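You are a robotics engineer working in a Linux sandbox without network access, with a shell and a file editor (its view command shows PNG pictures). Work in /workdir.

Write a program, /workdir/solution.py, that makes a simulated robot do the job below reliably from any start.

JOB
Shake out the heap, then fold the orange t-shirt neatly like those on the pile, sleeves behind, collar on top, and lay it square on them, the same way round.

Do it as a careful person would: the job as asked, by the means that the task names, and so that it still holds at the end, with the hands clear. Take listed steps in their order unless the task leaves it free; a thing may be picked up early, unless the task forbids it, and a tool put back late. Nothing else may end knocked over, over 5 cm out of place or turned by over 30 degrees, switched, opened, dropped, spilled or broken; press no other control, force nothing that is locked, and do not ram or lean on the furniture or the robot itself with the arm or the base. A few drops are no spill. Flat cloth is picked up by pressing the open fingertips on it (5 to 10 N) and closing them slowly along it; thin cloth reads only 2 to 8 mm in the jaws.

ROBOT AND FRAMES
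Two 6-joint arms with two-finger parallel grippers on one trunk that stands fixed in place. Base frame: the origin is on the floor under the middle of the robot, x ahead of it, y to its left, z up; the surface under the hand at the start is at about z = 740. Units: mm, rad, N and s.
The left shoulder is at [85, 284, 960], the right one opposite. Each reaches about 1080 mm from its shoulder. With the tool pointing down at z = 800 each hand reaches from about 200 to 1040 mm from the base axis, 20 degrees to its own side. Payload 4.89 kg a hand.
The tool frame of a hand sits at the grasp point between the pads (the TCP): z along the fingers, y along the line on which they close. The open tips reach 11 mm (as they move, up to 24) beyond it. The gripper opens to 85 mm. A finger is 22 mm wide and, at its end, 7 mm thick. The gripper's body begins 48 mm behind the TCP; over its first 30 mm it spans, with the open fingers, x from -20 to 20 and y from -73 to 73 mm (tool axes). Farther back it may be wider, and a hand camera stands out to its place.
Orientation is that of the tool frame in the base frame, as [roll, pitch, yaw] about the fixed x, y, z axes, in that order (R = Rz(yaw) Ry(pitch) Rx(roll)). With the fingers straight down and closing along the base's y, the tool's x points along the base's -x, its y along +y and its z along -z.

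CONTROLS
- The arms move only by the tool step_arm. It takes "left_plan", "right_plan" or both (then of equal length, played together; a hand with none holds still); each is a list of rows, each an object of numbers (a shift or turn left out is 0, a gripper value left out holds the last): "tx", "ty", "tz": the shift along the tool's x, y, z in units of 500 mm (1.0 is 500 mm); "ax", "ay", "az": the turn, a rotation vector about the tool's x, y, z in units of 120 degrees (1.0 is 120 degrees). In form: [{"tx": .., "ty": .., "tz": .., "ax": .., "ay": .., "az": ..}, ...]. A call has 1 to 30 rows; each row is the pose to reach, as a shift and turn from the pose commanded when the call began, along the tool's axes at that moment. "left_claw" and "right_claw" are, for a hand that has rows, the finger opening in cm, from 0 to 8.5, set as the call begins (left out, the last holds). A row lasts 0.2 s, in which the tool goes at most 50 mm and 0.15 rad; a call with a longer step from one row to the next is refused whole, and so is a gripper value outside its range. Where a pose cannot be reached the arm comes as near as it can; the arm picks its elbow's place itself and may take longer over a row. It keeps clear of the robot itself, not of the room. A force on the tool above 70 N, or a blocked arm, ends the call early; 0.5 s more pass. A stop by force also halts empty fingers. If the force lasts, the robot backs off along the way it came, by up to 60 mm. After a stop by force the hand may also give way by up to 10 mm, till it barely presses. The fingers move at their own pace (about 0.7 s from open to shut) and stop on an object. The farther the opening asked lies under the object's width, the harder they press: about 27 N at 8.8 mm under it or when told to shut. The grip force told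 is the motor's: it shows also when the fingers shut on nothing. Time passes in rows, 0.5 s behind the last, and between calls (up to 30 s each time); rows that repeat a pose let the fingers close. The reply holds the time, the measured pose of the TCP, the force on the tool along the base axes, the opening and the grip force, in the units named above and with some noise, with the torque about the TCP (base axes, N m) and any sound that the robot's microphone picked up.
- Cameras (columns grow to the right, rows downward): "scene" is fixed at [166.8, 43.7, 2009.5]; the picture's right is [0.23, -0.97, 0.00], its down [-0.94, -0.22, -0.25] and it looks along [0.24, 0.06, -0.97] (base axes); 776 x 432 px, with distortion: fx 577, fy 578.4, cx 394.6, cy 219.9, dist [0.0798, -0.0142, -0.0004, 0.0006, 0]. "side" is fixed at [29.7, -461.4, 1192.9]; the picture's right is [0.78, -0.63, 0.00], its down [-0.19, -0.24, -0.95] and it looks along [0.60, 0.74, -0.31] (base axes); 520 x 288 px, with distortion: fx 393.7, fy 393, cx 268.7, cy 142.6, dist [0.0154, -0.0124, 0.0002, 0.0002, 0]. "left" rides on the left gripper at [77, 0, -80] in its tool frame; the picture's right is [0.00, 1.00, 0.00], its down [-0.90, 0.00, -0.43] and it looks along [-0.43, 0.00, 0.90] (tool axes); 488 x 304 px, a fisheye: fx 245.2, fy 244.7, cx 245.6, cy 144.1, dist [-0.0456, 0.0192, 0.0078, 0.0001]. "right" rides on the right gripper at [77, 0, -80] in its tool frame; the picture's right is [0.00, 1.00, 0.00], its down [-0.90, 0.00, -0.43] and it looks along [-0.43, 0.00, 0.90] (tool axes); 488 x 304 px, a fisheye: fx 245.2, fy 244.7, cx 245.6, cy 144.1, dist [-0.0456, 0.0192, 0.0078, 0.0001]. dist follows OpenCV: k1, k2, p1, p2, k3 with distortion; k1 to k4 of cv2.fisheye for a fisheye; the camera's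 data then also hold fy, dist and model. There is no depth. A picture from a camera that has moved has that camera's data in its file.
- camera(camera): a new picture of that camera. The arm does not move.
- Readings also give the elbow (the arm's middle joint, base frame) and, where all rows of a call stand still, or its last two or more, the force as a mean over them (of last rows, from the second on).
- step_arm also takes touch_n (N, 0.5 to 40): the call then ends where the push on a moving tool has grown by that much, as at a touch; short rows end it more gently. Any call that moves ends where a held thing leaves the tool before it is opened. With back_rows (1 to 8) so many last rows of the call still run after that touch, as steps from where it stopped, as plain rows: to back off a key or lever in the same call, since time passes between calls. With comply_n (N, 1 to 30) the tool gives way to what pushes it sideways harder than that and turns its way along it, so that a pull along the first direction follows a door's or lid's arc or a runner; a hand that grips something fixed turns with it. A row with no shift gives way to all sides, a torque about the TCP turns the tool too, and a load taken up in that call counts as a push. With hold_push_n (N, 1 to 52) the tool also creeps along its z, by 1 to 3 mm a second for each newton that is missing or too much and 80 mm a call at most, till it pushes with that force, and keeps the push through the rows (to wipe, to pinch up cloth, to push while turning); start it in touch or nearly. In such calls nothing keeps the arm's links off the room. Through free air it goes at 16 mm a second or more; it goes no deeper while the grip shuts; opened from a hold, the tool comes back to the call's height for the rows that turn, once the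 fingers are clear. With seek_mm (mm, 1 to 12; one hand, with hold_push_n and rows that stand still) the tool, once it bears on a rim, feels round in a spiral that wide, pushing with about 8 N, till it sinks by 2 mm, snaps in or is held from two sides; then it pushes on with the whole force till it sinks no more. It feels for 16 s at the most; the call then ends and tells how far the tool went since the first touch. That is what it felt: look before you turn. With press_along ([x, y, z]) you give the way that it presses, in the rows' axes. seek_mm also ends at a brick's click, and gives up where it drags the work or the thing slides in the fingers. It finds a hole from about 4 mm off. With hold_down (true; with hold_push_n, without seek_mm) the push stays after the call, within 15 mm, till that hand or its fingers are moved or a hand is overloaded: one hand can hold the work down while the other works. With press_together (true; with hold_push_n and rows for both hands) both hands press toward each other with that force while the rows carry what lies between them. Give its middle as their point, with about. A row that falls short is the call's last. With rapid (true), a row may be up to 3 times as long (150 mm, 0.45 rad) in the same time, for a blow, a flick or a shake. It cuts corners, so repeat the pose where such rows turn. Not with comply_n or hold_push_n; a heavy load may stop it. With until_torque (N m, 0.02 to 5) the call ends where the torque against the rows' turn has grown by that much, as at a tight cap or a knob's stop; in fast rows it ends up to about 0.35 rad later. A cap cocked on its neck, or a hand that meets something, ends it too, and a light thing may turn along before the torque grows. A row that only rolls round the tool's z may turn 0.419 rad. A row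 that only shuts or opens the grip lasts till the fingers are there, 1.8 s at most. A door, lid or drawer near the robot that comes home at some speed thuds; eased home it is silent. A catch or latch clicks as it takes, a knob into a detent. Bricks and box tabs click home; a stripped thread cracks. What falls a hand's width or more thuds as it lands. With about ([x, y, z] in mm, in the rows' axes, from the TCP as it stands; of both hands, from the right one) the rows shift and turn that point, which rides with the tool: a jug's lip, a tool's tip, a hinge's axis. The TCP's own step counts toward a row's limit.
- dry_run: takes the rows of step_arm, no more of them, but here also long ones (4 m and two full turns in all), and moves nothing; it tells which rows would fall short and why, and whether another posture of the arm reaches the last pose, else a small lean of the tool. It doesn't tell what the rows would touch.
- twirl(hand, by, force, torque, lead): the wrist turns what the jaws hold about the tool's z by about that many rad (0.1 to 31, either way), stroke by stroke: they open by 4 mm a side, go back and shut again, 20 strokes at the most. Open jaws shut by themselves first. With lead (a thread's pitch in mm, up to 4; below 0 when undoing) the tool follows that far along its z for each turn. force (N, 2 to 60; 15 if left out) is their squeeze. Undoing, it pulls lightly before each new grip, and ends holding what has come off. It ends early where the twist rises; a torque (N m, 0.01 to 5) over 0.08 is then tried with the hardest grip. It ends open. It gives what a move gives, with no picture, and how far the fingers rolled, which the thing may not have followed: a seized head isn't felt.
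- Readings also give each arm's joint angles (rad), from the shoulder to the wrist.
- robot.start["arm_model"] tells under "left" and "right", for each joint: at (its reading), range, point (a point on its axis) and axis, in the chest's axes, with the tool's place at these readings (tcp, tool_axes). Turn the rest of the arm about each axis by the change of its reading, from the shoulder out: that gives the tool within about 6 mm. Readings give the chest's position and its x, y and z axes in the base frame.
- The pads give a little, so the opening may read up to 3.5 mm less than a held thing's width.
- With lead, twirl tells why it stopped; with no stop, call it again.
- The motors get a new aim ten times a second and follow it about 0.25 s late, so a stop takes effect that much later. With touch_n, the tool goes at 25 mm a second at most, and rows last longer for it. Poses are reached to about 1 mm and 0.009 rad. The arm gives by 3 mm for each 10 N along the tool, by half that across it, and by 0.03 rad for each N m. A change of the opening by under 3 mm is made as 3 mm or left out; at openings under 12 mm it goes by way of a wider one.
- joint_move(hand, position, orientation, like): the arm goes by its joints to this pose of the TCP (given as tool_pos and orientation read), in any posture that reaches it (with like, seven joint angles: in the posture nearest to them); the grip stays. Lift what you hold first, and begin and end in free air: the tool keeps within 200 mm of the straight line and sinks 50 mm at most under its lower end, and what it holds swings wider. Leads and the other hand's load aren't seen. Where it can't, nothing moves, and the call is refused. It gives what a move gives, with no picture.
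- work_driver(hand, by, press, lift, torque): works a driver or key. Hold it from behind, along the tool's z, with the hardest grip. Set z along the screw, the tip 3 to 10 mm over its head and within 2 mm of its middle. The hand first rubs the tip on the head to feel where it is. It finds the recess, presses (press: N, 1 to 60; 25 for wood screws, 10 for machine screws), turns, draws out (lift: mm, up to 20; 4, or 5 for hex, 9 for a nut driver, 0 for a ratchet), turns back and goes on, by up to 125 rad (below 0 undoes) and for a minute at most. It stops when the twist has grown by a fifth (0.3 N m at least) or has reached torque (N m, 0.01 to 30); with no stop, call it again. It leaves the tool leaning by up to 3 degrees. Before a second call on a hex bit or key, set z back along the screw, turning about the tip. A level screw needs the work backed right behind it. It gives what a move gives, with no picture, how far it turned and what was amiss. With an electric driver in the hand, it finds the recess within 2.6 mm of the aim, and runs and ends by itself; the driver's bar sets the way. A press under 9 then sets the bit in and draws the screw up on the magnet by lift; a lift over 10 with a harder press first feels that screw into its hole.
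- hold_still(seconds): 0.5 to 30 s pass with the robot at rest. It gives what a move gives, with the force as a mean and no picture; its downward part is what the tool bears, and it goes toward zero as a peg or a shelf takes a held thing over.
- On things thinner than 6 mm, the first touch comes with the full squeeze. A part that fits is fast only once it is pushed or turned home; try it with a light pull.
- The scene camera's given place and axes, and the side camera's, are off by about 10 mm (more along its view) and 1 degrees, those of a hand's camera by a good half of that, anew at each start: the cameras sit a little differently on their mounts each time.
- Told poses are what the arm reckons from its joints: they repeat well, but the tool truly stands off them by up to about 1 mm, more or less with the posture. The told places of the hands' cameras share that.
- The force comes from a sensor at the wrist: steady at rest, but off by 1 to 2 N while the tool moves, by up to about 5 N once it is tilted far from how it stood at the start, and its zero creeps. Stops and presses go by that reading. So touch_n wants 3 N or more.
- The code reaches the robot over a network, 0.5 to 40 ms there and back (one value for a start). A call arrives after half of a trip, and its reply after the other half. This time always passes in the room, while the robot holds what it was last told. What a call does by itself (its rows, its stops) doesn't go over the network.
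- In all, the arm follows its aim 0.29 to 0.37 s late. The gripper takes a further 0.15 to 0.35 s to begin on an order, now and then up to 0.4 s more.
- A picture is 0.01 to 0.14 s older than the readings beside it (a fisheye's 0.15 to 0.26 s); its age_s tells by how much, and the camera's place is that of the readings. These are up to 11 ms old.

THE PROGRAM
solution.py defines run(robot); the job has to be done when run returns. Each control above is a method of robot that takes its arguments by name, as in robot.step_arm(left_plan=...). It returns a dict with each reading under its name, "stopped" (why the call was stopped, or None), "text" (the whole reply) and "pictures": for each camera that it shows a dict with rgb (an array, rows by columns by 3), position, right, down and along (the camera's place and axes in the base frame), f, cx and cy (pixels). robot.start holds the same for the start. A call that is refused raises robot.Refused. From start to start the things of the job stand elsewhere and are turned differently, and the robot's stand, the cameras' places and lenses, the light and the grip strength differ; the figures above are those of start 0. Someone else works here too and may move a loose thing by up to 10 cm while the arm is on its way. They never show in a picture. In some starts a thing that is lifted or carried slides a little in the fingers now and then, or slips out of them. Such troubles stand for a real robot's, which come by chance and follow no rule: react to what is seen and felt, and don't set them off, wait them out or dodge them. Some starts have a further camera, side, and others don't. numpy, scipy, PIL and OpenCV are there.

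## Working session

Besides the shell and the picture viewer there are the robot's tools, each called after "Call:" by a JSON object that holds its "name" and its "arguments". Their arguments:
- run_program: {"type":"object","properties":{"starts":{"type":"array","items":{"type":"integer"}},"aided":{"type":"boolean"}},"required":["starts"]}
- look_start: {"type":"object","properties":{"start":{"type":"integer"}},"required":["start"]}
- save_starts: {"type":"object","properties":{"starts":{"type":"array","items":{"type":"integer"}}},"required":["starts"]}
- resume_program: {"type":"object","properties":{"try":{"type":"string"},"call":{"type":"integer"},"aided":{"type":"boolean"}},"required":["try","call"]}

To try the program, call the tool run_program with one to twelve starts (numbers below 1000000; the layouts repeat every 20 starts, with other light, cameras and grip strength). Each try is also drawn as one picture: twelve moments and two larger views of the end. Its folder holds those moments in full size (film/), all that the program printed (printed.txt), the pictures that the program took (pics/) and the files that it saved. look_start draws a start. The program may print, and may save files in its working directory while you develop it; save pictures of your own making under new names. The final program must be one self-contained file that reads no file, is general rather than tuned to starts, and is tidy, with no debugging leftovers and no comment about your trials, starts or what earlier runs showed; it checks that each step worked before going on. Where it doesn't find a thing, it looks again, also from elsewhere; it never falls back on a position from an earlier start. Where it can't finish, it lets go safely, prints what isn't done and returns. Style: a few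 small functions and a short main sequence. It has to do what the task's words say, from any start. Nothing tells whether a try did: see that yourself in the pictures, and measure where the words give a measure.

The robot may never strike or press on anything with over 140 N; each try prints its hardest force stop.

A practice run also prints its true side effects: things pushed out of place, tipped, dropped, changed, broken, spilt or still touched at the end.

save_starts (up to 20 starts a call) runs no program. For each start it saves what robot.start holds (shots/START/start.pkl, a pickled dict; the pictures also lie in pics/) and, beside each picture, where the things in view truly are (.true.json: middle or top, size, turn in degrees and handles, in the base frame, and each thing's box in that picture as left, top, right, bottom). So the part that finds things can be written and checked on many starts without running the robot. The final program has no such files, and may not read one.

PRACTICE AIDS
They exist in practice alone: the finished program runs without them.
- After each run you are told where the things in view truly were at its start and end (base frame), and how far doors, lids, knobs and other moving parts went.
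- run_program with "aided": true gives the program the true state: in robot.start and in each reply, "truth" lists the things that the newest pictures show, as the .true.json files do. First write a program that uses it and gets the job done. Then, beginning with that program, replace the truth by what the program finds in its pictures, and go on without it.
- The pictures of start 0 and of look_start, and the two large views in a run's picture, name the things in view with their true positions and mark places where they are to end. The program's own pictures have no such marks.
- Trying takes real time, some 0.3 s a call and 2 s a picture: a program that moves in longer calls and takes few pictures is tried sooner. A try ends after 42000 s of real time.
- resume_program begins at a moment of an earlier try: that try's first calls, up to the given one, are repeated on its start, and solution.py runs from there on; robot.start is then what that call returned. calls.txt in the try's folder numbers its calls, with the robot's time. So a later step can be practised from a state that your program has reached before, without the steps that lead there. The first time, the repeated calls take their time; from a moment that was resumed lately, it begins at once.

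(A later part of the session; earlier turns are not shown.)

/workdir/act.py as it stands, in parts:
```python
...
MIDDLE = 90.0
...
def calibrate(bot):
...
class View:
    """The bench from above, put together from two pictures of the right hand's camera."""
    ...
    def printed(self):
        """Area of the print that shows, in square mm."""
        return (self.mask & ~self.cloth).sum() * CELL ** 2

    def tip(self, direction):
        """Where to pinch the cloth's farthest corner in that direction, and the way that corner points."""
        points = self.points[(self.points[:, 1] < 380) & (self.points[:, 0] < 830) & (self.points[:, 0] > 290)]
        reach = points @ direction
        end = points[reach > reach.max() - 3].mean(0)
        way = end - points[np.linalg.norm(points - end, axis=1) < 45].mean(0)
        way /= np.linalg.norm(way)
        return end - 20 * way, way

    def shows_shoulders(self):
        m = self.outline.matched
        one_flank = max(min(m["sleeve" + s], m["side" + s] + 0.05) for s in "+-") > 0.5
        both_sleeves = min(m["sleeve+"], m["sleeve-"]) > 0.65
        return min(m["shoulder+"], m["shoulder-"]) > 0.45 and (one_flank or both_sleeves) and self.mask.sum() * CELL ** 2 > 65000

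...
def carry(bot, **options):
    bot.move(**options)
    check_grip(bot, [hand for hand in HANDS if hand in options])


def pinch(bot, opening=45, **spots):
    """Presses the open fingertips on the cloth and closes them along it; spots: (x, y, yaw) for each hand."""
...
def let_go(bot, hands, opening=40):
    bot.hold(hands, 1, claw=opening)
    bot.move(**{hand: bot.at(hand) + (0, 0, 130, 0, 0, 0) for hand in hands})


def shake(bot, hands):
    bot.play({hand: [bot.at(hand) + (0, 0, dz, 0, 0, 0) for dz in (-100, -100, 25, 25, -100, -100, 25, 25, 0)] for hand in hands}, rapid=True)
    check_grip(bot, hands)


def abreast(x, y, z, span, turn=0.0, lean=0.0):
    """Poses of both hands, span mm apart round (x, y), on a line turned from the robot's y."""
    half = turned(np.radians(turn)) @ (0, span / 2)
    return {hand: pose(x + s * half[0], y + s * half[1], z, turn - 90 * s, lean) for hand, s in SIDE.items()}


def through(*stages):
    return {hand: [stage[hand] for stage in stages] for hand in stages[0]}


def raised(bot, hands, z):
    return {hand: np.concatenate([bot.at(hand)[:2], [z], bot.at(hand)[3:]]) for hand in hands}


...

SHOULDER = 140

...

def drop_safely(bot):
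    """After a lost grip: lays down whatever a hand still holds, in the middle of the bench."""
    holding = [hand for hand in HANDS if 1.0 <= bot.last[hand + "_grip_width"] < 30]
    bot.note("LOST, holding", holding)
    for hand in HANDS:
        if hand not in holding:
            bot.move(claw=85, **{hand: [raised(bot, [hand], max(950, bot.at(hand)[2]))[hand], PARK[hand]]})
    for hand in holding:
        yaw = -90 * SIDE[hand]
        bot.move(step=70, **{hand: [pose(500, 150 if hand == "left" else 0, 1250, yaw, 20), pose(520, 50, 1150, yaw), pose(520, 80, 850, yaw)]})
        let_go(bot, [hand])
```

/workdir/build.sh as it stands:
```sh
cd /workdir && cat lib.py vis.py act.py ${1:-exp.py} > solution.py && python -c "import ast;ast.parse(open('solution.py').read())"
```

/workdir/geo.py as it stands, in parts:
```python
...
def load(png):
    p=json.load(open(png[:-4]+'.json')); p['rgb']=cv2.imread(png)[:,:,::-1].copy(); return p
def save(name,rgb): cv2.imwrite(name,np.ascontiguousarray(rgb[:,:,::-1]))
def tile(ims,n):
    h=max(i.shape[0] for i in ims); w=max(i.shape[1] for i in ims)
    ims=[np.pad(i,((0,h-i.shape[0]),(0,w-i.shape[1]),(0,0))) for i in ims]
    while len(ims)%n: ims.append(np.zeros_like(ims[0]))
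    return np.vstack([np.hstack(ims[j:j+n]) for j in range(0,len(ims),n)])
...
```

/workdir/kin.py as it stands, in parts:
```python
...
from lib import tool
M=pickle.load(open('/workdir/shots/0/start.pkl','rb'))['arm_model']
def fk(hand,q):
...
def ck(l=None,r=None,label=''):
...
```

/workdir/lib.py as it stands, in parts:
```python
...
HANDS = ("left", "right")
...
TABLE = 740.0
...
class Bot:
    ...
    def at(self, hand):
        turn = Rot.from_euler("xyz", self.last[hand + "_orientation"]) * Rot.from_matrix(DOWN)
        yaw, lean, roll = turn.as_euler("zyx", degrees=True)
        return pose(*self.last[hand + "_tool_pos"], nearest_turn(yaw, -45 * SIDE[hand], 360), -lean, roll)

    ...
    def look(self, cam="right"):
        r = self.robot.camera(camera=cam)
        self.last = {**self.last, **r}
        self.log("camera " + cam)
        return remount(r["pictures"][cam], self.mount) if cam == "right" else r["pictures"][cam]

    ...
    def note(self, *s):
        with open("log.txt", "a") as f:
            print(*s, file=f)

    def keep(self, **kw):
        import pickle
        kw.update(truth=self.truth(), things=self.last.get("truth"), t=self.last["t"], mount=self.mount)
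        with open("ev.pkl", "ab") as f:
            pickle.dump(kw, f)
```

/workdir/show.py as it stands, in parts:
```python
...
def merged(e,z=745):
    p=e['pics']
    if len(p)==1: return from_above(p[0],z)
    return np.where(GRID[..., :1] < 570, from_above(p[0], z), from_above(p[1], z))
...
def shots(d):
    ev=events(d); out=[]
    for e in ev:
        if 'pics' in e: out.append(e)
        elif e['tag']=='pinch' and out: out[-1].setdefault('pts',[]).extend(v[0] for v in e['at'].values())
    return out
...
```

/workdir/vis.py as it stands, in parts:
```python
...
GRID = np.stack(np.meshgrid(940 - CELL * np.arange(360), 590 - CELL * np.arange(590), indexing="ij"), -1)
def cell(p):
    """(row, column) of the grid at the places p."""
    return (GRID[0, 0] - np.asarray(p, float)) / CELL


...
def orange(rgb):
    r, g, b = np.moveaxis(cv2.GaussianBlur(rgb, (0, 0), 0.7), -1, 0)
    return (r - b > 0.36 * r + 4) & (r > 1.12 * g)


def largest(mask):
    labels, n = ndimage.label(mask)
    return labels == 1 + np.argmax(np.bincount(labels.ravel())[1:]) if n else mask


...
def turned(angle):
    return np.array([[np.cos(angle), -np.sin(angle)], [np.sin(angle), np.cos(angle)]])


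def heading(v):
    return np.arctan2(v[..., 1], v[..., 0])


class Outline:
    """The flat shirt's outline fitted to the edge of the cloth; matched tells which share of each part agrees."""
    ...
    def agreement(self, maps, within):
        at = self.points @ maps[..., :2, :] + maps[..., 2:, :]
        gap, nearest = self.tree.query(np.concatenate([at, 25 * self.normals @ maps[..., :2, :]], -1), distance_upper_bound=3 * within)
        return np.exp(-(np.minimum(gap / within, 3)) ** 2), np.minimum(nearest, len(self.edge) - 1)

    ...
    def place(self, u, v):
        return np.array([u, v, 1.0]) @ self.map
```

```bash
cd /workdir && python show.py 006 .55 && grep -hE "VIEW|LOST|shoulders|stretched|^cal" runs/006_start{0,1,2,3,4,5}/log.txt | cut -c1-110
```

```text
cal 9 [ 1.966e+00 -1.348e+00 -4.671e+00 -1.300e-02  4.000e-03  4.000e-03] [ 452. -328.  805.] 0.24088648524238
VIEW 0 start co0/0 sh5/0 sl5/0 si0/0 he0/0 30588 0.0
VIEW 1 heap co0/0 sh3/0 sl7/0 si0/0 he0/0 50744 0.0
VIEW 2 line co1/0 sh6/2 sl7/0 si0/0 he0/0 47376 0.0
stretched 352.0
VIEW 3 pair co0/0 sh0/10 sl0/9 si0/0 he0/0 42876 0.0
stretched 329.6
VIEW 4 pair2 co0/0 sh0/4 sl0/8 si0/1 he0/2 66612 0.0
VIEW 5 line co6/4 sh6/8 sl0/6 si0/0 he0/0 67792 0.0
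stretched 520.6
VIEW 6 pair co2/5 sh6/8 sl8/5 si1/0 he0/0 99520 0.0
stretched 258.6
VIEW 7 pair2 co10/9 sh6/6 sl0/6 si0/0 he0/0 103940 7808.0
VIEW 8 line co10/2 sh2/1 sl1/6 si0/0 he0/0 64520 0.0
cal 9 [ 3.244 -1.999  2.239 -0.007  0.013  0.004] [ 423. -327.  804.] 0.19210073212123913
VIEW 0 start co0/0 sh0/7 sl0/5 si0/0 he0/0 32364 0.0
VIEW 1 heap co0/2 sh0/6 sl0/8 si0/0 he0/0 39172 0.0
VIEW 2 line co0/1 sh0/8 sl0/7 si0/0 he0/0 56144 0.0
stretched 401.70000000000005
VIEW 3 pair co0/2 sh1/8 sl1/7 si0/0 he0/0 71992 0.0
stretched 373.40000000000003
VIEW 4 pair2 co2/0 sh9/0 sl8/0 si0/0 he0/0 58704 0.0
VIEW 5 line co5/10 sh8/1 sl8/0 si0/0 he0/0 58692 0.0
stretched 500.79999999999995
VIEW 6 pair co1/0 sh9/0 sl6/0 si0/0 he0/0 81300 0.0
stretched 255.7
VIEW 7 pair2 co0/1 sh0/9 sl2/8 si0/0 he0/0 111032 6080.0
VIEW 8 line co0/0 sh2/8 sl0/6 si0/0 he0/0 55476 0.0
cal 9 [-2.881  2.577  0.671 -0.003 -0.009 -0.003] [ 419. -330.  804.] 0.23616756720604137
VIEW 0 start co0/0 sh0/7 sl0/5 si0/0 he0/0 31680 0.0
VIEW 1 heap co7/3 sh8/0 sl6/0 si0/0 he0/0 47048 0.0
VIEW 2 line co7/9 sh8/1 sl8/0 si0/0 he0/0 64932 0.0
stretched 515.1
VIEW 3 pair co8/8 sh9/10 sl3/8 si0/8 he0/0 104008 0.0
shoulders False 38.50848580009955 0.0 284.866532821015
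VIEW 4 turned co0/1 sh2/8 sl4/7 si0/1 he0/0 115400 7760.0
VIEW 5 line co6/9 sh8/0 sl6/0 si0/0 he0/0 70536 0.0
stretched 528.2
VIEW 6 pair co9/6 sh9/8 sl9/4 si9/0 he1/0 105636 7248.0
shoulders True -44.981562924387816 7248.0 273.3713012844572
VIEW 7 laid co7/9 sh9/9 sl1/3 si9/9 he8/9 152472 0.0
cal 9 [-3.200e-02  4.990e-01  8.919e+00 -1.000e-03  0.000e+00 -6.000e-03] [ 438. -329.  805.] 0.29541405153804
VIEW 0 start co0/0 sh5/0 sl6/0 si0/0 he0/0 30708 0.0
VIEW 1 heap co3/8 sh6/3 sl5/0 si0/0 he0/0 45952 0.0
VIEW 2 line co2/1 sh5/7 sl0/6 si0/0 he0/0 44188 0.0
stretched 404.29999999999995
VIEW 3 pair co7/8 sh7/9 sl6/8 si0/1 he0/0 118956 0.0
stretched 338.6
VIEW 4 pair2 co3/7 sh5/9 sl4/9 si0/0 he0/0 108352 7136.0
VIEW 5 line co9/6 sh3/8 sl0/5 si0/1 he0/0 67116 1512.0
stretched 556.3
VIEW 6 pair co8/8 sh9/9 sl8/3 si7/0 he1/0 109876 8700.0
shoulders True -42.99471074219986 8700.0 283.28605366698685
VIEW 7 laid co0/0 sh1/0 sl1/4 si8/9 he7/10 141524 0.0
cal 9 [ 4.004e+00 -6.710e-01 -9.220e-01 -1.400e-02  3.000e-03  0.000e+00] [ 442. -327.  808.] 0.33786600816299
VIEW 0 start co0/0 sh5/0 sl5/0 si0/0 he0/0 30148 0.0
VIEW 1 heap co5/8 sh2/5 sl0/4 si0/0 he0/0 42476 0.0
VIEW 2 line co4/1 sh9/8 sl4/0 si0/0 he0/0 47004 0.0
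stretched 390.4
VIEW 3 pair co0/2 sh0/9 sl0/8 si0/0 he0/0 62152 0.0
stretched 231.39999999999998
VIEW 4 pair2 co0/4 sh0/9 sl0/6 si0/8 he0/3 75372 0.0
VIEW 5 line co1/0 sh9/7 sl6/0 si0/0 he0/0 60060 0.0
stretched 532.4
VIEW 6 pair co4/7 sh5/9 sl5/8 si0/3 he0/0 100364 0.0
stretched 377.9
VIEW 7 pair2 co8/9 sh8/9 sl1/4 si0/1 he2/1 111596 9108.0
VIEW 8 line co10/10 sh7/4 sl0/4 si0/0 he0/0 55412 0.0
cal 9 [ 4.008e+00  7.636e+00 -2.550e-01  3.000e-03  5.000e-03 -7.000e-03] [ 421. -328.  805.] 0.18981865713968
VIEW 0 start co0/0 sh3/0 sl6/0 si0/0 he0/0 29548 0.0
VIEW 1 heap co4/5 sh5/5 sl0/7 si0/0 he0/0 43072 496.0
VIEW 2 line co1/5 sh3/9 sl0/7 si0/0 he0/0 57892 256.0
stretched 500.9
VIEW 3 pair co6/1 sh9/0 sl6/0 si0/1 he0/0 71136 0.0
stretched 295.3
VIEW 4 pair2 co9/8 sh7/8 sl0/1 si0/5 he0/0 84568 0.0
VIEW 5 line co8/7 sh7/8 sl3/3 si0/0 he0/0 52040 0.0
stretched 480.20000000000005
VIEW 6 pair co2/0 sh9/1 sl7/0 si2/0 he0/0 69200 0.0
stretched 296.1
VIEW 7 pair2 co9/9 sh9/4 sl6/2 si0/0 he0/0 110848 4308.0
VIEW 8 line co6/6 sh9/9 sl5/1 si0/0 he0/0 67552 0.0
```

View /workdir/view/a.png

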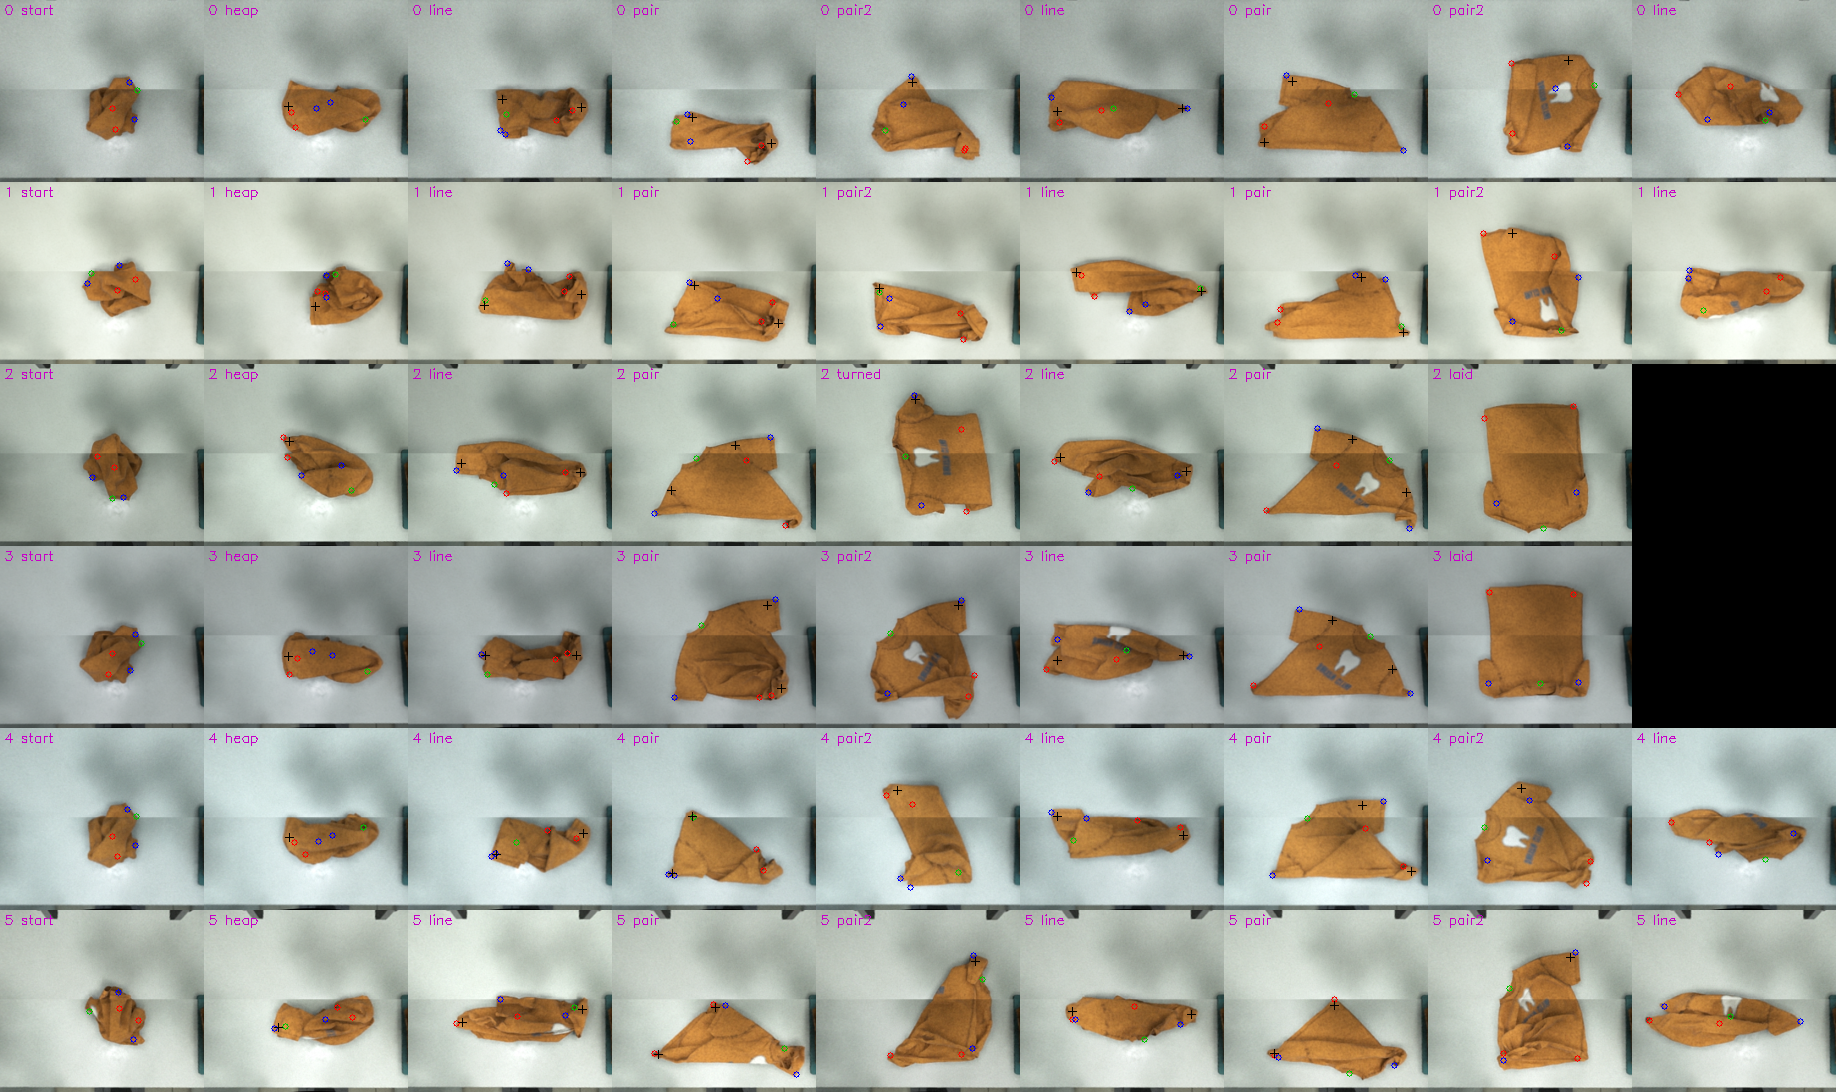

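```bash
cd /workdir
python - <<'E'
from kin import *
def ab(x,y,z,span,lean=0,turn=0,yaw=90):
    h=np.array([-np.sin(np.radians(turn)),np.cos(np.radians(turn))])*span/2
    return (x+h[0],y+h[1],z,turn-yaw,lean),(x-h[0],y-h[1],z,turn+yaw,lean)
for yaw in (90,0):
  for a in [(830,90,1320,340,70),(830,90,1330,340,85),(800,90,1300,340,55),(600,90,1380,340,40),(600,90,1380,340,20),(450,90,1350,340,0),(320,90,1330,340,0),(320,90,1330,340,20),(290,90,770,340,0),(290,90,770,340,-30),(290,90,770,340,30),(840,90,770,340,0),(840,90,900,340,0),(850,90,770,340,30),(840,90,900,340,30)]:
    ck(*ab(*a,yaw=yaw))
E
grep -n camera runs/006_start2/calls.txt | tail -8; grep -n camera runs/006_start3/calls.txt | tail -6
```

```text
 l[830, 260, 1320, -90, 70, 0] el1.41 shelf(10, 'grip') r[830, -80, 1320, 90, 70, 0] el1.15 shelf(10, 'grip') mutual(256, 'w3', 'w3')
 l[830, 260, 1330, -90, 85, 0] el1.48 shelf(13, 'grip') r[830, -80, 1330, 90, 85, 0] el1.21 shelf(13, 'grip') mutual(256, 'w3', 'w3')
 l[800, 260, 1300, -90, 55, 0] el1.38 shelf(22, 'w3') r[800, -80, 1300, 90, 55, 0] el1.12 shelf(22, 'w3') mutual(256, 'w3', 'w3')
 l[600, 260, 1380, -90, 40, 0] el1.39 r[600, -80, 1380, 90, 40, 0] el1.15 mutual(256, 'w3', 'w3')
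 l[600, 260, 1380, -90, 20, 0] el1.00 r[600, -80, 1380, 90, 20, 0] el0.70 mutual(256, 'w3', 'w3')
 l[450, 260, 1350, -90, 0, 0] el1.09 r[450, -80, 1350, 90, 0, 0] el0.83 mutual(256, 'w3', 'w3')
 l[320, 260, 1330, -90, 0, 0] el1.36 r[320, -80, 1330, 90, 0, 0] el1.16 mutual(256, 'w3', 'w3')
 l[320, 260, 1330, -90, 20, 0] el1.59 r[320, -80, 1330, 90, 20, 0] el1.39 side(31, 'elbow') mutual(256, 'w3', 'w3')
 l[290, 260, 770, -90, 0, 0] el2.77 r[290, -80, 770, 90, 0, 0] el2.41 mutual(256, 'w3', 'w3')
 l[290, 260, 770, -90, -30, 0] el2.44 r[290, -80, 770, 90, -30, 0] el2.16 mutual(256, 'w3', 'w3')
 l[290, 260, 770, -90, 30, 0] el3.02 LIM[3] r[290, -80, 770, 90, 30, 0] el2.56 mutual(237, 'upper', 'w3')
 l[840, 260, 770, -90, 0, 0] el1.15 back(23, 'grip') r[840, -80, 770, 90, 0, 0] el0.86 back(23, 'grip') mutual(231, 'elbow', 'elbow')
 l[840, 260, 900, -90, 0, 0] el1.04 back(23, 'grip') r[840, -80, 900, 90, 0, 0] el0.74 back(23, 'grip') mutual(238, 'elbow', 'elbow')
 l[850, 260, 770, -90, 30, 0] el1.53 r[850, -80, 770, 90, 30, 0] el1.30 mutual(223, 'elbow', 'elbow')
 l[840, 260, 900, -90, 30, 0] el1.54 r[840, -80, 900, 90, 30, 0] el1.30 mutual(239, 'elbow', 'elbow')
 l[830, 260, 1320, 0, 70, 0] el1.41 shelf(22, 'w3') r[830, -80, 1320, 0, 70, 0] el1.15 shelf(22, 'w3') mutual(196, 'grip', 'grip')
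 l[830, 260, 1330, 0, 85, 0] el1.48 shelf(40, 'w3') r[830, -80, 1330, 0, 85, 0] el1.21 shelf(40, 'w3') mutual(196, 'grip', 'grip')
 l[800, 260, 1300, 0, 55, 0] el1.38 shelf(22, 'w3') r[800, -80, 1300, 0, 55, 0] el1.12 shelf(22, 'w3') mutual(196, 'grip', 'grip')
 l[600, 260, 1380, 0, 40, 0] el1.39 r[600, -80, 1380, 0, 40, 0] el1.15 mutual(196, 'grip', 'grip')
 l[600, 260, 1380, 0, 20, 0] el1.00 r[600, -80, 1380, 0, 20, 0] el0.70 mutual(196, 'grip', 'grip')
 l[450, 260, 1350, 0, 0, 0] el1.09 r[450, -80, 1350, 0, 0, 0] el0.83 mutual(196, 'grip', 'grip')
 l[320, 260, 1330, 0, 0, 0] el1.36 r[320, -80, 1330, 0, 0, 0] el1.16 mutual(196, 'grip', 'grip')
 l[320, 260, 1330, 0, 20, 0] el1.59 r[320, -80, 1330, 0, 20, 0] el1.39 side(31, 'elbow') mutual(196, 'grip', 'grip')
 l[290, 260, 770, 0, 0, 0] el2.77 r[290, -80, 770, 0, 0, 0] el2.41 mutual(196, 'grip', 'grip')
 l[290, 260, 770, 0, -30, 0] el2.44 r[290, -80, 770, 0, -30, 0] el2.16 mutual(196, 'grip', 'grip')
 l[290, 260, 770, 0, 30, 0] el3.02 LIM[3] r[290, -80, 770, 0, 30, 0] el2.56 mutual(196, 'grip', 'grip')
 l[840, 260, 770, 0, 0, 0] el1.15 r[840, -80, 770, 0, 0, 0] el0.86 mutual(196, 'grip', 'grip')
 l[840, 260, 900, 0, 0, 0] el1.04 r[840, -80, 900, 0, 0, 0] el0.74 mutual(196, 'grip', 'grip')
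 l[850, 260, 770, 0, 30, 0] el1.53 r[850, -80, 770, 0, 30, 0] el1.30 mutual(196, 'grip', 'grip')
 l[840, 260, 900, 0, 30, 0] el1.54 r[840, -80, 900, 0, 30, 0] el1.30 mutual(196, 'grip', 'grip')
78:78 111.4 s camera
80:80 112.7 s camera
92:92 135.0 s camera
94:94 137.2 s camera
108:108 165.7 s camera
110:110 167.0 s camera
122:122 189.7 s camera
124:124 191.9 s camera
95:95 145.0 s camera
97:97 147.4 s camera
111:111 175.4 s camera
113:113 177.7 s camera
125:125 202.1 s camera
127:127 203.4 s camera
```

```bash
cd /workdir && sed -n 100,110p runs/006_start2/calls.txt | cut -c1-150; sed -n 108,113p runs/006_start3/calls.txt | cut -c1-100; python - <<'E'
from show import *
ims=[]
for d,k in (('006_start2',6),('006_start3',6),('006_start0',6),('006_start4',6),('006_start2',7),('006_start2',3)):
    e=shots('runs/'+d)[k]; e['pts']=[]
    rgb=merged(e); m=ndimage.binary_fill_holes(largest(orange(rgb)&(GRID[...,1]>-232))); o=Outline(m)
    im=cv2.resize(rgb.clip(0,255).astype(np.uint8),None,fx=2,fy=2,interpolation=cv2.INTER_CUBIC)
    ag=o.agreement(o.map,13)[0]
    for p,a in zip(o.points,ag):
        r,c=cell(o.place(*p))*2+.5; cv2.circle(im,(int(c),int(r)),1,(int(255*(1-a)),int(200*a),0),-1)
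    ims.append(im[160:680,160:820]); print(np.round(np.linalg.svd(o.map[:2])[1],2), e['truth']['own_corners'])
save('view/a.png',tile(ims,3))
E
```

```text
100 150.7 s step_arm
101 153.2 s step_arm
102 154.1 s step_arm
103 156.6 s step_arm
104 159.4 s step_arm
105 160.9 s step_arm
106 162.9 s step_arm
107 165.7 s step_arm
108 165.7 s camera
109 167.0 s step_arm
110 167.0 s camera
108 171.4 s step_arm
109 173.4 s step_arm
110 175.4 s step_arm
111 175.4 s camera
112 177.7 s step_arm
113 177.7 s camera
[1.01 0.97] [[361.0, 340.0, 748.0], [524.0, 82.0, 742.0], [297.0, -180.0, 741.0], [658.0, 152.0, 748.0]]
[1.03 0.95] [[386.0, 387.0, 750.0], [530.0, 144.0, 741.0], [356.0, -184.0, 753.0], [663.0, 219.0, 742.0]]
[1.01 0.94] [[518.0, 114.0, 742.0], [433.0, 345.0, 745.0], [619.0, 267.0, 751.0], [347.0, -160.0, 753.0]]
[1.02 0.92] [[390.0, -159.0, 762.0], [529.0, -23.0, 750.0], [358.0, 316.0, 751.0], [625.0, -86.0, 748.0]]
[1.03 0.97] [[696.0, 286.0, 743.0], [738.0, -35.0, 742.0], [427.0, -46.0, 741.0], [386.0, 244.0, 741.0]]
[1.03 0.98] [[306.0, -139.0, 750.0], [543.0, 5.0, 741.0], [351.0, 338.0, 742.0], [626.0, -84.0, 746.0]]
```

View /workdir/view/a.png

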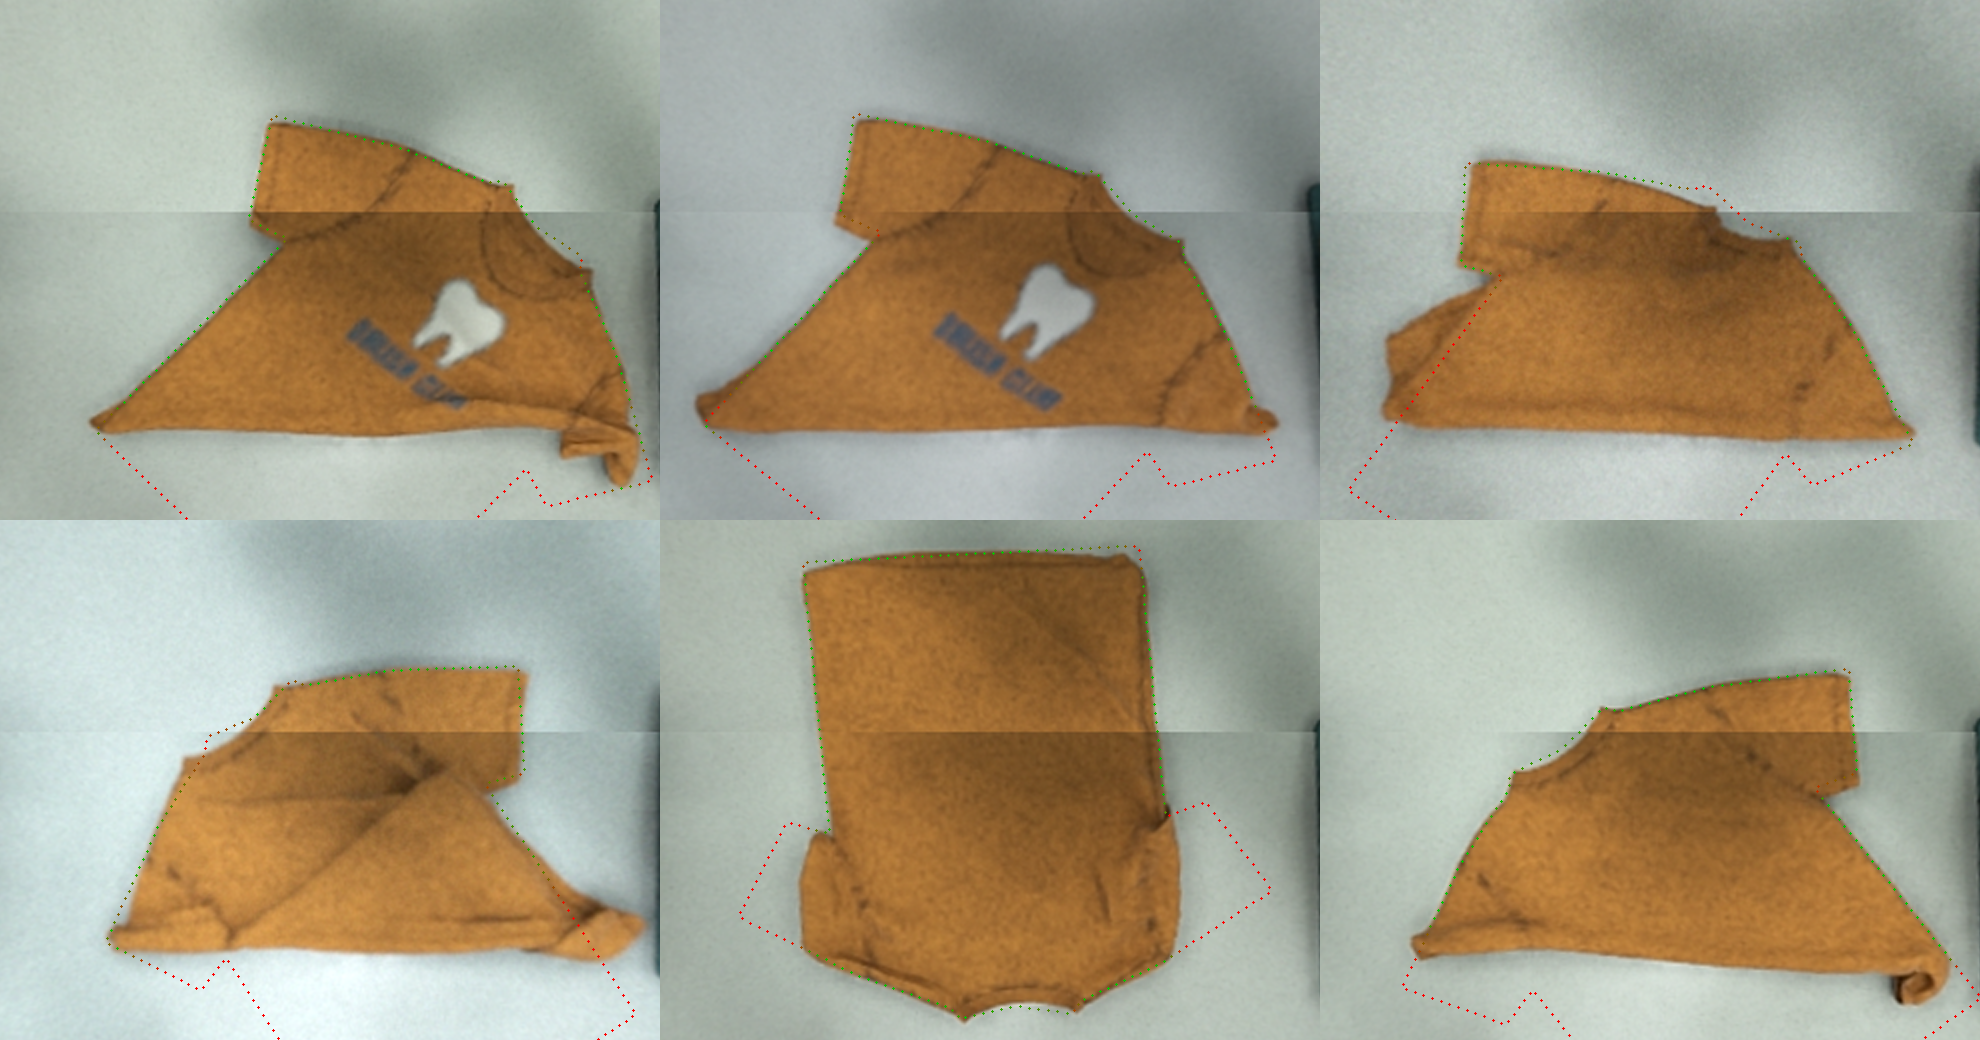

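```bash
cd /workdir && python - <<'E'
s=open('act.py').read()
a=s.index('SHOULDER = 140'); b=s.index('def drop_safely')
s=s[:a]+'''def lay_by_flank(bot, view, side):
    """Lifts the shirt by a sleeve's end and the hem's corner below it, and trails it out face down."""
    o = view.outline
    corners = [view.corner(o.place(side * 270, 112), o.way(side, -0.3)), view.corner(o.place(side * 170, 460), o.way(side * 0.4, 1))]
    left, right = sorted((spot for spot, _ in corners), key=lambda p: -p[1])
    turn = np.degrees(heading(left - right)) - 90
    beyond = (o.place(0, 230) - left) @ turned(np.radians(turn))[:, 0] > 0
    towards_robot = beyond != (view.printed() > 500)
    bot.note("flank", side, turn, towards_robot, view.printed(), np.linalg.norm(left - right))
    pinch(bot, left=(*left, turn - 90), right=(*right, turn + 90))
    span = np.linalg.norm(left - right) - 10
    carry(bot, **through(raised(bot, HANDS, 900), abreast(540, MIDDLE, 1150, span, turn / 2, 10), abreast(560, MIDDLE, 1350, span, lean=25)))
    carry(bot, step=20, touch_n=3, **abreast(560, MIDDLE, 1350, 380, lean=25))
    span = bot.at("left")[1] - bot.at("right")[1] - 10
    bot.note("stretched", span + 10)
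    carry(bot, **abreast(560, MIDDLE, 1350, span, lean=25))
    shake(bot, HANDS)
    slant = 16 * (1 if left is corners[0][0] else -1)
    if towards_robot:
        path = abreast(700, MIDDLE, 1330, span, lean=45), abreast(810, MIDDLE, 1280, span, lean=60), abreast(400, MIDDLE, TABLE + 70, span, slant, 0), abreast(340, MIDDLE, TABLE + 30, span, slant, -15)
    else:
        path = abreast(320, MIDDLE, 1300, span), abreast(730, MIDDLE, TABLE + 70, span, -slant, 15), abreast(790, MIDDLE, TABLE + 30, span, -slant, 15)
    carry(bot, step=60, **through(*path))
    let_go(bot, HANDS)


'''+s[b:]
a=s.index('    def tip(self'); b=s.index('    def shows_shoulders')
s=s[:a]+'''    def corner(self, near, direction, within=70, inset=20):
        """Where to pinch the cloth's farthest corner in that direction, and the way that corner points."""
        points = self.points[(self.points[:, 1] < 400) & (self.points[:, 0] < 880) & (self.points[:, 0] > 275)]
        gap = np.linalg.norm(points - near, axis=1)
        points = points[gap < gap.min() + within]
        reach = points @ direction
        end = points[reach > reach.max() - 3].mean(0)
        way = end - points[np.linalg.norm(points - end, axis=1) < 45].mean(0)
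        way /= np.linalg.norm(way)
        return end - inset * way, way

    def tip(self, direction):
        return self.corner(0, direction, np.inf)

'''+s[b:]
open('act.py','w').write(s)
s=open('vis.py').read()
s+='''
    def way(self, du, dv):
        d = np.array([du, dv]) @ self.map[:2]
        return d / np.linalg.norm(d)
'''
open('vis.py','w').write(s)
E
cat > e_flank.py <<'E'


def ms(o): return ' '.join(f"{p[:2]}{o.matched[p+'+']*10:.0f}/{o.matched[p+'-']*10:.0f}" for p in ('collar','shoulder','sleeve','side','hem'))

def see(bot, tag):
    view = View(bot)
    bot.keep(tag=tag, pics=view.pics)
    bot.note("VIEW", tag, ms(view.outline), view.mask.sum() * 4, view.printed())
    return view

def run(robot):
    bot = Bot(robot)
    calibrate(bot)
    view = see(bot, "before")
    m = view.outline.matched
    side = 1 if m["sleeve+"] + m["side+"] > m["sleeve-"] + m["side-"] else -1
    lay_by_flank(bot, view, side)
    see(bot, "flank")
E
sh build.sh e_flank.py
```

```text
(no output)
```

Call:
{"name": "resume_program", "arguments": {"try": "006_start3", "call": 110, "aided": true}}

```text
start 3: the program ran to its end; ended at 227 s after 40 calls; force stops 0; side effects: none; picture: runs/007_start3/film.png
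truly, at the start (base frame, mm): orange t-shirt middle [491.0, 87.0, 772.0], its own corners (two of the hem, then the upper outer ends) [[428.0, 97.0, 741.0], [502.0, 84.0, 741.0], [573.0, -1.0, 741.0], [440.0, 20.0, 741.0]], the middle of its top edge [538.0, -22.0, 743.0], 18% lying open; folded orange t-shirt middle [456.0, -334.0, 800.0], turned -85.0 degrees; folded orange t-shirt middle [462.0, -336.0, 779.0], turned -84.0 degrees; folded orange t-shirt middle [468.0, -332.0, 758.0], turned -87.0 degrees; shirt board middle [461.0, -337.0, 744.0], turned -86.0 degrees
truly, at the end (base frame, mm): orange t-shirt middle [506.0, 73.0, 746.0], its own corners (two of the hem, then the upper outer ends) [[364.0, 235.0, 761.0], [637.0, 284.0, 757.0], [754.0, 35.0, 741.0], [268.0, -73.0, 758.0]], the middle of its top edge [531.0, -117.0, 742.0], 83% lying open
```

```bash
cd /workdir; ls runs | tail -3
```

```text
006_start4
006_start5
007_start3
```

```bash
cd /workdir && python show.py 007 2 && grep -vE "^   " runs/007_start3/log.txt | tail -24 | cut -c1-230; ls runs/007_start3/film
```

```text
[  14.4s t=193.7] step 2 85 {'rapid': True}  | l [481, 360, 1199, 0, 0, 0] F[-0.1, -0.1, -0.5] w85.2 | r [470, 90, 1131, 0, -12, 0] F[1.0, -0.2, 0.3] w85.2
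[  14.9s t=193.7] camera right  | l [481, 360, 1199, 0, 0, 0] F[-0.1, -0.1, -0.5] w85.2 | r [470, 90, 1131, 0, -12, 0] F[1.0, -0.2, 0.3] w85.2
[  15.5s t=195.0] step 3 85 {'rapid': True}  | l [480, 360, 1200, 0, 0, 0] F[-0.3, -0.2, -1.0] w85.2 | r [641, 91, 1100, 0, 0, 0] F[0.1, -0.4, -0.2] w85.2
[  16.0s t=195.0] camera right  | l [480, 360, 1200, 0, 0, 0] F[-0.3, -0.2, -1.0] w85.2 | r [641, 91, 1100, 0, 0, 0] F[0.1, -0.4, -0.2] w85.2
VIEW before co8/9 sh9/9 sl8/3 si7/0 he1/0 110032 8648.0
flank 1 60.839402456366344 True 8648.0 309.0963013825812
[  17.3s t=196.7] step 4 None {'rapid': True}  | l [480, 360, 1200, 0, 0, 0] F[-0.1, -0.4, -0.7] w85.2 | r [641, 154, 1000, 75, 0, 0] F[0.5, 0.2, 0.3] w85.2
[  18.4s t=198.5] step 5 45 {'rapid': True}  | l [372, 370, 820, -29, 0, 0] F[-0.7, -0.7, 0.1] w45.2 | r [642, 218, 820, 151, 0, 0] F[0.1, -0.1, 0.7] w45.2
[  22.8s t=199.8] step 3 None {'rapid': True}  | l [373, 368, 767, -29, 0, 0] F[-0.5, 0.1, 0.7] w45.2 | r [642, 218, 767, 151, 0, 0] F[0.0, -0.1, 0.2] w45.2
[  29.6s t=200.9] step 2 None {'hold_push_n': 6}  | l [373, 368, 765, -29, 0, 0] F[-0.5, 0.1, 6.1] w45.6 | r [642, 218, 764, 151, 0, 0] F[-0.1, 0.4, 3.4] w45.6
[  79.3s t=206.6] step 1 0 {'hold_push_n': 6}  | l [373, 368, 768, -29, 0, 0] F[-1.7, -0.1, 6.1] w6.4 | r [642, 218, 766, 151, 0, 0] F[-0.6, -0.6, 5.0] w5.6
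[  98.7s t=209.1] step 9 None {'rapid': True}  | l [561, 239, 1346, -89, 25, 0] F[-0.8, -0.8, -1.6] w4.8 | r [557, -59, 1347, 90, 25, 0] F[-0.4, 0.1, -2.4] w3.2
[ 112.5s t=211.2] step 3 None {'touch_n': 3} stopped in row 3 (left hand): the force on the tool changed by as much as was asked; the c | l [561, 266, 1349, -90, 25, 0] F[-0.9, -2.2, -1.3] w4.8 | r [559, -85, 1350, 90, 25, 0] F[-0
stretched 350.9
[ 118.9s t=212.0] step 1 None {'rapid': True}  | l [560, 260, 1350, -90, 25, 0] F[-0.7, -1.7, -2.1] w4.8 | r [560, -81, 1349, 90, 25, 0] F[-1.0, 0.6, -1.6] w3.2
[ 135.9s t=214.6] step 9 None {'rapid': True}  | l [560, 260, 1350, -90, 25, 0] F[-0.6, -2.3, -1.7] w4.8 | r [560, -81, 1350, 90, 25, 0] F[-1.3, 1.1, -1.3] w3.2
[ 168.6s t=219.0] step 19 None {'rapid': True}  | l [386, 254, 772, -106, -15, 0] F[1.1, -0.2, 2.9] w4.4 | r [292, -74, 771, 74, -15, 0] F[1.6, 0.5, 1.8] w3.2
[ 178.3s t=220.5] step 1 40 {}  | l [385, 254, 772, -106, -15, 0] F[-0.3, 0.1, 3.5] w40.8 | r [292, -73, 771, 74, -15, 0] F[0.3, 0.2, 2.8] w40.0
[ 184.8s t=222.5] step 2 None {'rapid': True}  | l [386, 255, 900, -106, -15, 0] F[0.4, 0.6, -0.3] w40.4 | r [292, -73, 900, 74, -15, 0] F[1.2, -0.7, 0.3] w40.0
[ 186.6s t=225.6] step 7 85 {'rapid': True}  | l [479, 359, 1201, 0, 0, 0] F[-0.3, -0.8, -0.3] w85.2 | r [471, 89, 1130, 0, -12, 0] F[0.4, -0.4, 0.5] w84.8
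[ 187.4s t=225.6] camera right  | l [479, 359, 1201, 0, 0, 0] F[-0.3, -0.8, -0.3] w85.2 | r [471, 89, 1130, 0, -12, 0] F[0.4, -0.4, 0.5] w84.8
[ 188.1s t=226.9] step 3 85 {'rapid': True}  | l [480, 360, 1200, 0, 0, 0] F[-0.3, 0.2, -0.2] w85.2 | r [641, 90, 1099, 0, 0, 0] F[-0.4, 0.3, -0.4] w84.8
[ 188.6s t=226.9] camera right  | l [480, 360, 1200, 0, 0, 0] F[-0.3, 0.2, -0.2] w85.2 | r [641, 90, 1099, 0, 0, 0] F[-0.4, 0.3, -0.4] w84.8
VIEW flank co8/7 sh9/9 sl6/8 si6/3 he4/3 150272 0.0
00_0s.png
01_17s.png
02_29s.png
03_48s.png
04_68s.png
05_85s.png
06_98s.png
07_120s.png
08_143s.png
09_170s.png
10_191s.png
11_227s.png
```

View /workdir/view/a.png

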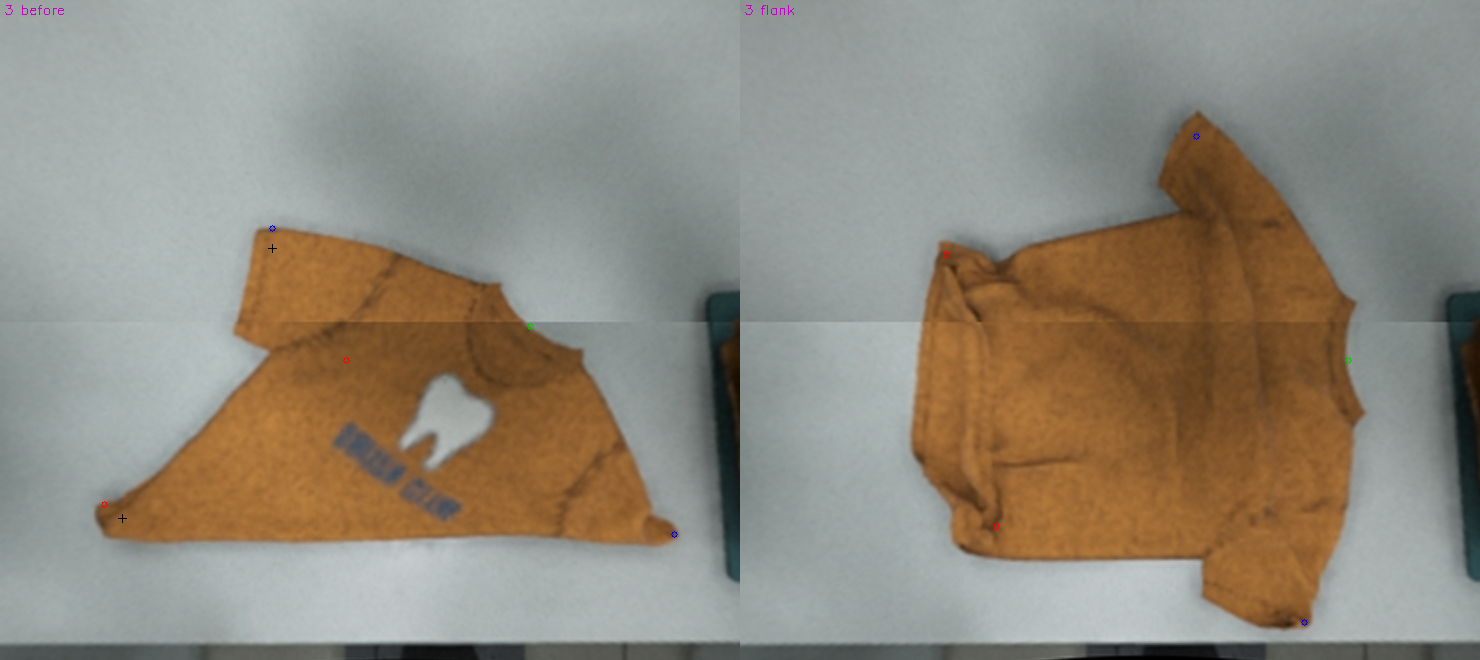

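```bash
cd /workdir && python - <<'E'
s=open('act.py').read()
a=s.index('def lay_by_flank'); b=s.index('def drop_safely')
s=s[:a]+'''def lay_by(bot, view, spots, width, length, slant=0, opening=45):
    """Lifts the shirt by two places of its edge, and trails it out face down."""
    o = view.outline
    left, right = sorted(spots, key=lambda p: -p[1])
    turn = np.degrees(heading(left - right)) - 90
    beyond = (o.place(0, 230) - left) @ turned(np.radians(turn))[:, 0] > 0
    towards_robot = beyond != (view.printed() > 500)
    bot.note("lay_by", turn, towards_robot, view.printed(), np.linalg.norm(left - right))
    pinch(bot, opening, left=(*left, turn - 90), right=(*right, turn + 90))
    bot.keep(tag="close", raw=[bot.look("left"), bot.look("right")])
    span = np.linalg.norm(left - right) - 10
    carry(bot, **through(raised(bot, HANDS, 900), abreast(540, MIDDLE, 1150, span, turn / 2, 10), abreast(560, MIDDLE, 1350, span, lean=25)))
    carry(bot, step=20, touch_n=3, **abreast(560, MIDDLE, 1350, width, lean=25))
    span = bot.at("left")[1] - bot.at("right")[1] - 10
    bot.note("stretched", span + 10)
    carry(bot, **abreast(560, MIDDLE, 1350, span, lean=25))
    shake(bot, HANDS)
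    bot.keep(tag="hang", raw=[bot.look(c) for c in ("left", "right", "scene", "side") if c in bot.robot.start["pictures"] or c != "side"])
    slant *= 1 if left is spots[0] else -1
    z = TABLE + length
    if towards_robot:
        path = abreast(700, MIDDLE, 1330, span, lean=45), abreast(810, MIDDLE, z + 20, span, lean=60), abreast(400, MIDDLE, TABLE + 70, span, slant, 0), abreast(340, MIDDLE, TABLE + 30, span, slant, -15)
    else:
        path = abreast(320, MIDDLE, z + 40, span), abreast(730, MIDDLE, TABLE + 70, span, -slant, 15), abreast(790, MIDDLE, TABLE + 30, span, -slant, 15)
    carry(bot, step=60, **through(*path))
    let_go(bot, HANDS)


def sleeve_end(view, side, inset=20):
    o = view.outline
    return view.corner(o.place(side * 270, 112), o.way(side, -0.3), inset=inset)[0]


def hem_corner(view, side, inset=20):
    o = view.outline
    return view.corner(o.place(side * 170, 460), o.way(side, 1), inset=inset)[0]


'''+s[b:]
open('act.py','w').write(s)
E
cat > e_head.py <<'E'


def ms(o): return ' '.join(f"{p[:2]}{o.matched[p+'+']*10:.0f}/{o.matched[p+'-']*10:.0f}" for p in ('collar','shoulder','sleeve','side','hem'))

def see(bot, tag):
    view = View(bot)
    bot.keep(tag=tag, pics=view.pics)
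    bot.note("VIEW", tag, ms(view.outline), view.mask.sum() * 4, view.printed())
    return view
E
cat > build.sh <<'E'
cd /workdir && cat lib.py vis.py act.py e_head.py ${1:-exp.py} > solution.py && python -c "import ast;ast.parse(open('solution.py').read())"
E
cat > e_flank.py <<'E'

def run(robot):
    bot = Bot(robot)
    calibrate(bot)
    view = see(bot, "before")
    m = view.outline.matched
    side = max((1, -1), key=lambda s: view.outline.place(s * 100, 200)[0])
    lay_by(bot, view, [sleeve_end(view, side, 15), hem_corner(view, side, 15)], 380, 520, 16, 30)
    view = see(bot, "flank")
    lay_by(bot, view, [hem_corner(view, 1, 15), hem_corner(view, -1, 15)], 340, 460, 0, 30)
    view = see(bot, "hem")
E
python - <<'E'
import pickle
print([ (k, 'side' in pickle.load(open(f'/workdir/shots/{k}/start.pkl','rb'))['pictures']) for k in range(20)])
from kin import *
ck((740,270,770,-20),(300,100,770,160))
E
tail -7 runs/007_start3/calls.txt
```

```text
[(0, True), (1, True), (2, True), (3, True), (4, True), (5, True), (6, True), (7, True), (8, True), (9, True), (10, True), (11, True), (12, True), (13, True), (14, True), (15, True), (16, True), (17, True), (18, True), (19, True)]
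 l[740, 270, 770, -20, 0, 0] el1.54 r[300, 100, 770, 160, 0, 0] el1.95 mutual(124, 'upper', 'w3')
144 219.0 s step_arm
145 220.5 s step_arm
146 222.5 s step_arm
147 225.6 s step_arm
148 225.6 s camera
149 226.9 s step_arm
150 226.9 s camera
```

```bash
cd /workdir && python - <<'E'
s=open('act.py').read()
s=s.replace('''def abreast(x, y, z, span, turn=0.0, lean=0.0):''','''TWIST = {"left": -90, "right": 90}


def abreast(x, y, z, span, turn=0.0, lean=0.0):''').replace("turn - 90 * s, lean) for hand","turn + TWIST[hand], lean) for hand")
s=s.replace('''    pinch(bot, opening, left=(*left, turn - 90), right=(*right, turn + 90))
    bot.keep(tag="close"''','''    TWIST.update(left=-90 if turn > -70 else 90, right=90 if turn < 70 else -90)
    pinch(bot, opening, left=(*left, turn + TWIST["left"]), right=(*right, turn + TWIST["right"]))
    bot.keep(tag="close"''')
s=s.replace('''for c in ("left", "right", "scene", "side") if c in bot.robot.start["pictures"] or c != "side"]''','''for c in ("left", "right", "scene", "side")]''')
open('act.py','w').write(s)
import pickle,numpy as np
M=pickle.load(open('/workdir/shots/0/start.pkl','rb'))['arm_model']; print(M['left']['range'],M['right']['range'])
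E
sh build.sh e_flank.py
```

```text
[[-2.96706, 2.96706], [-1.65806, 1.95477], [0.0, 0.0], [0.03491, 2.86234], [-1.15192, 4.76475], [-2.96706, 2.96706], [-3.05433, 3.05433]] [[-2.96706, 2.96706], [-1.65806, 1.95477], [0.0, 0.0], [0.03491, 2.86234], [-1.15192, 4.76475], [-2.96706, 2.96706], [-3.05433, 3.05433]]
```

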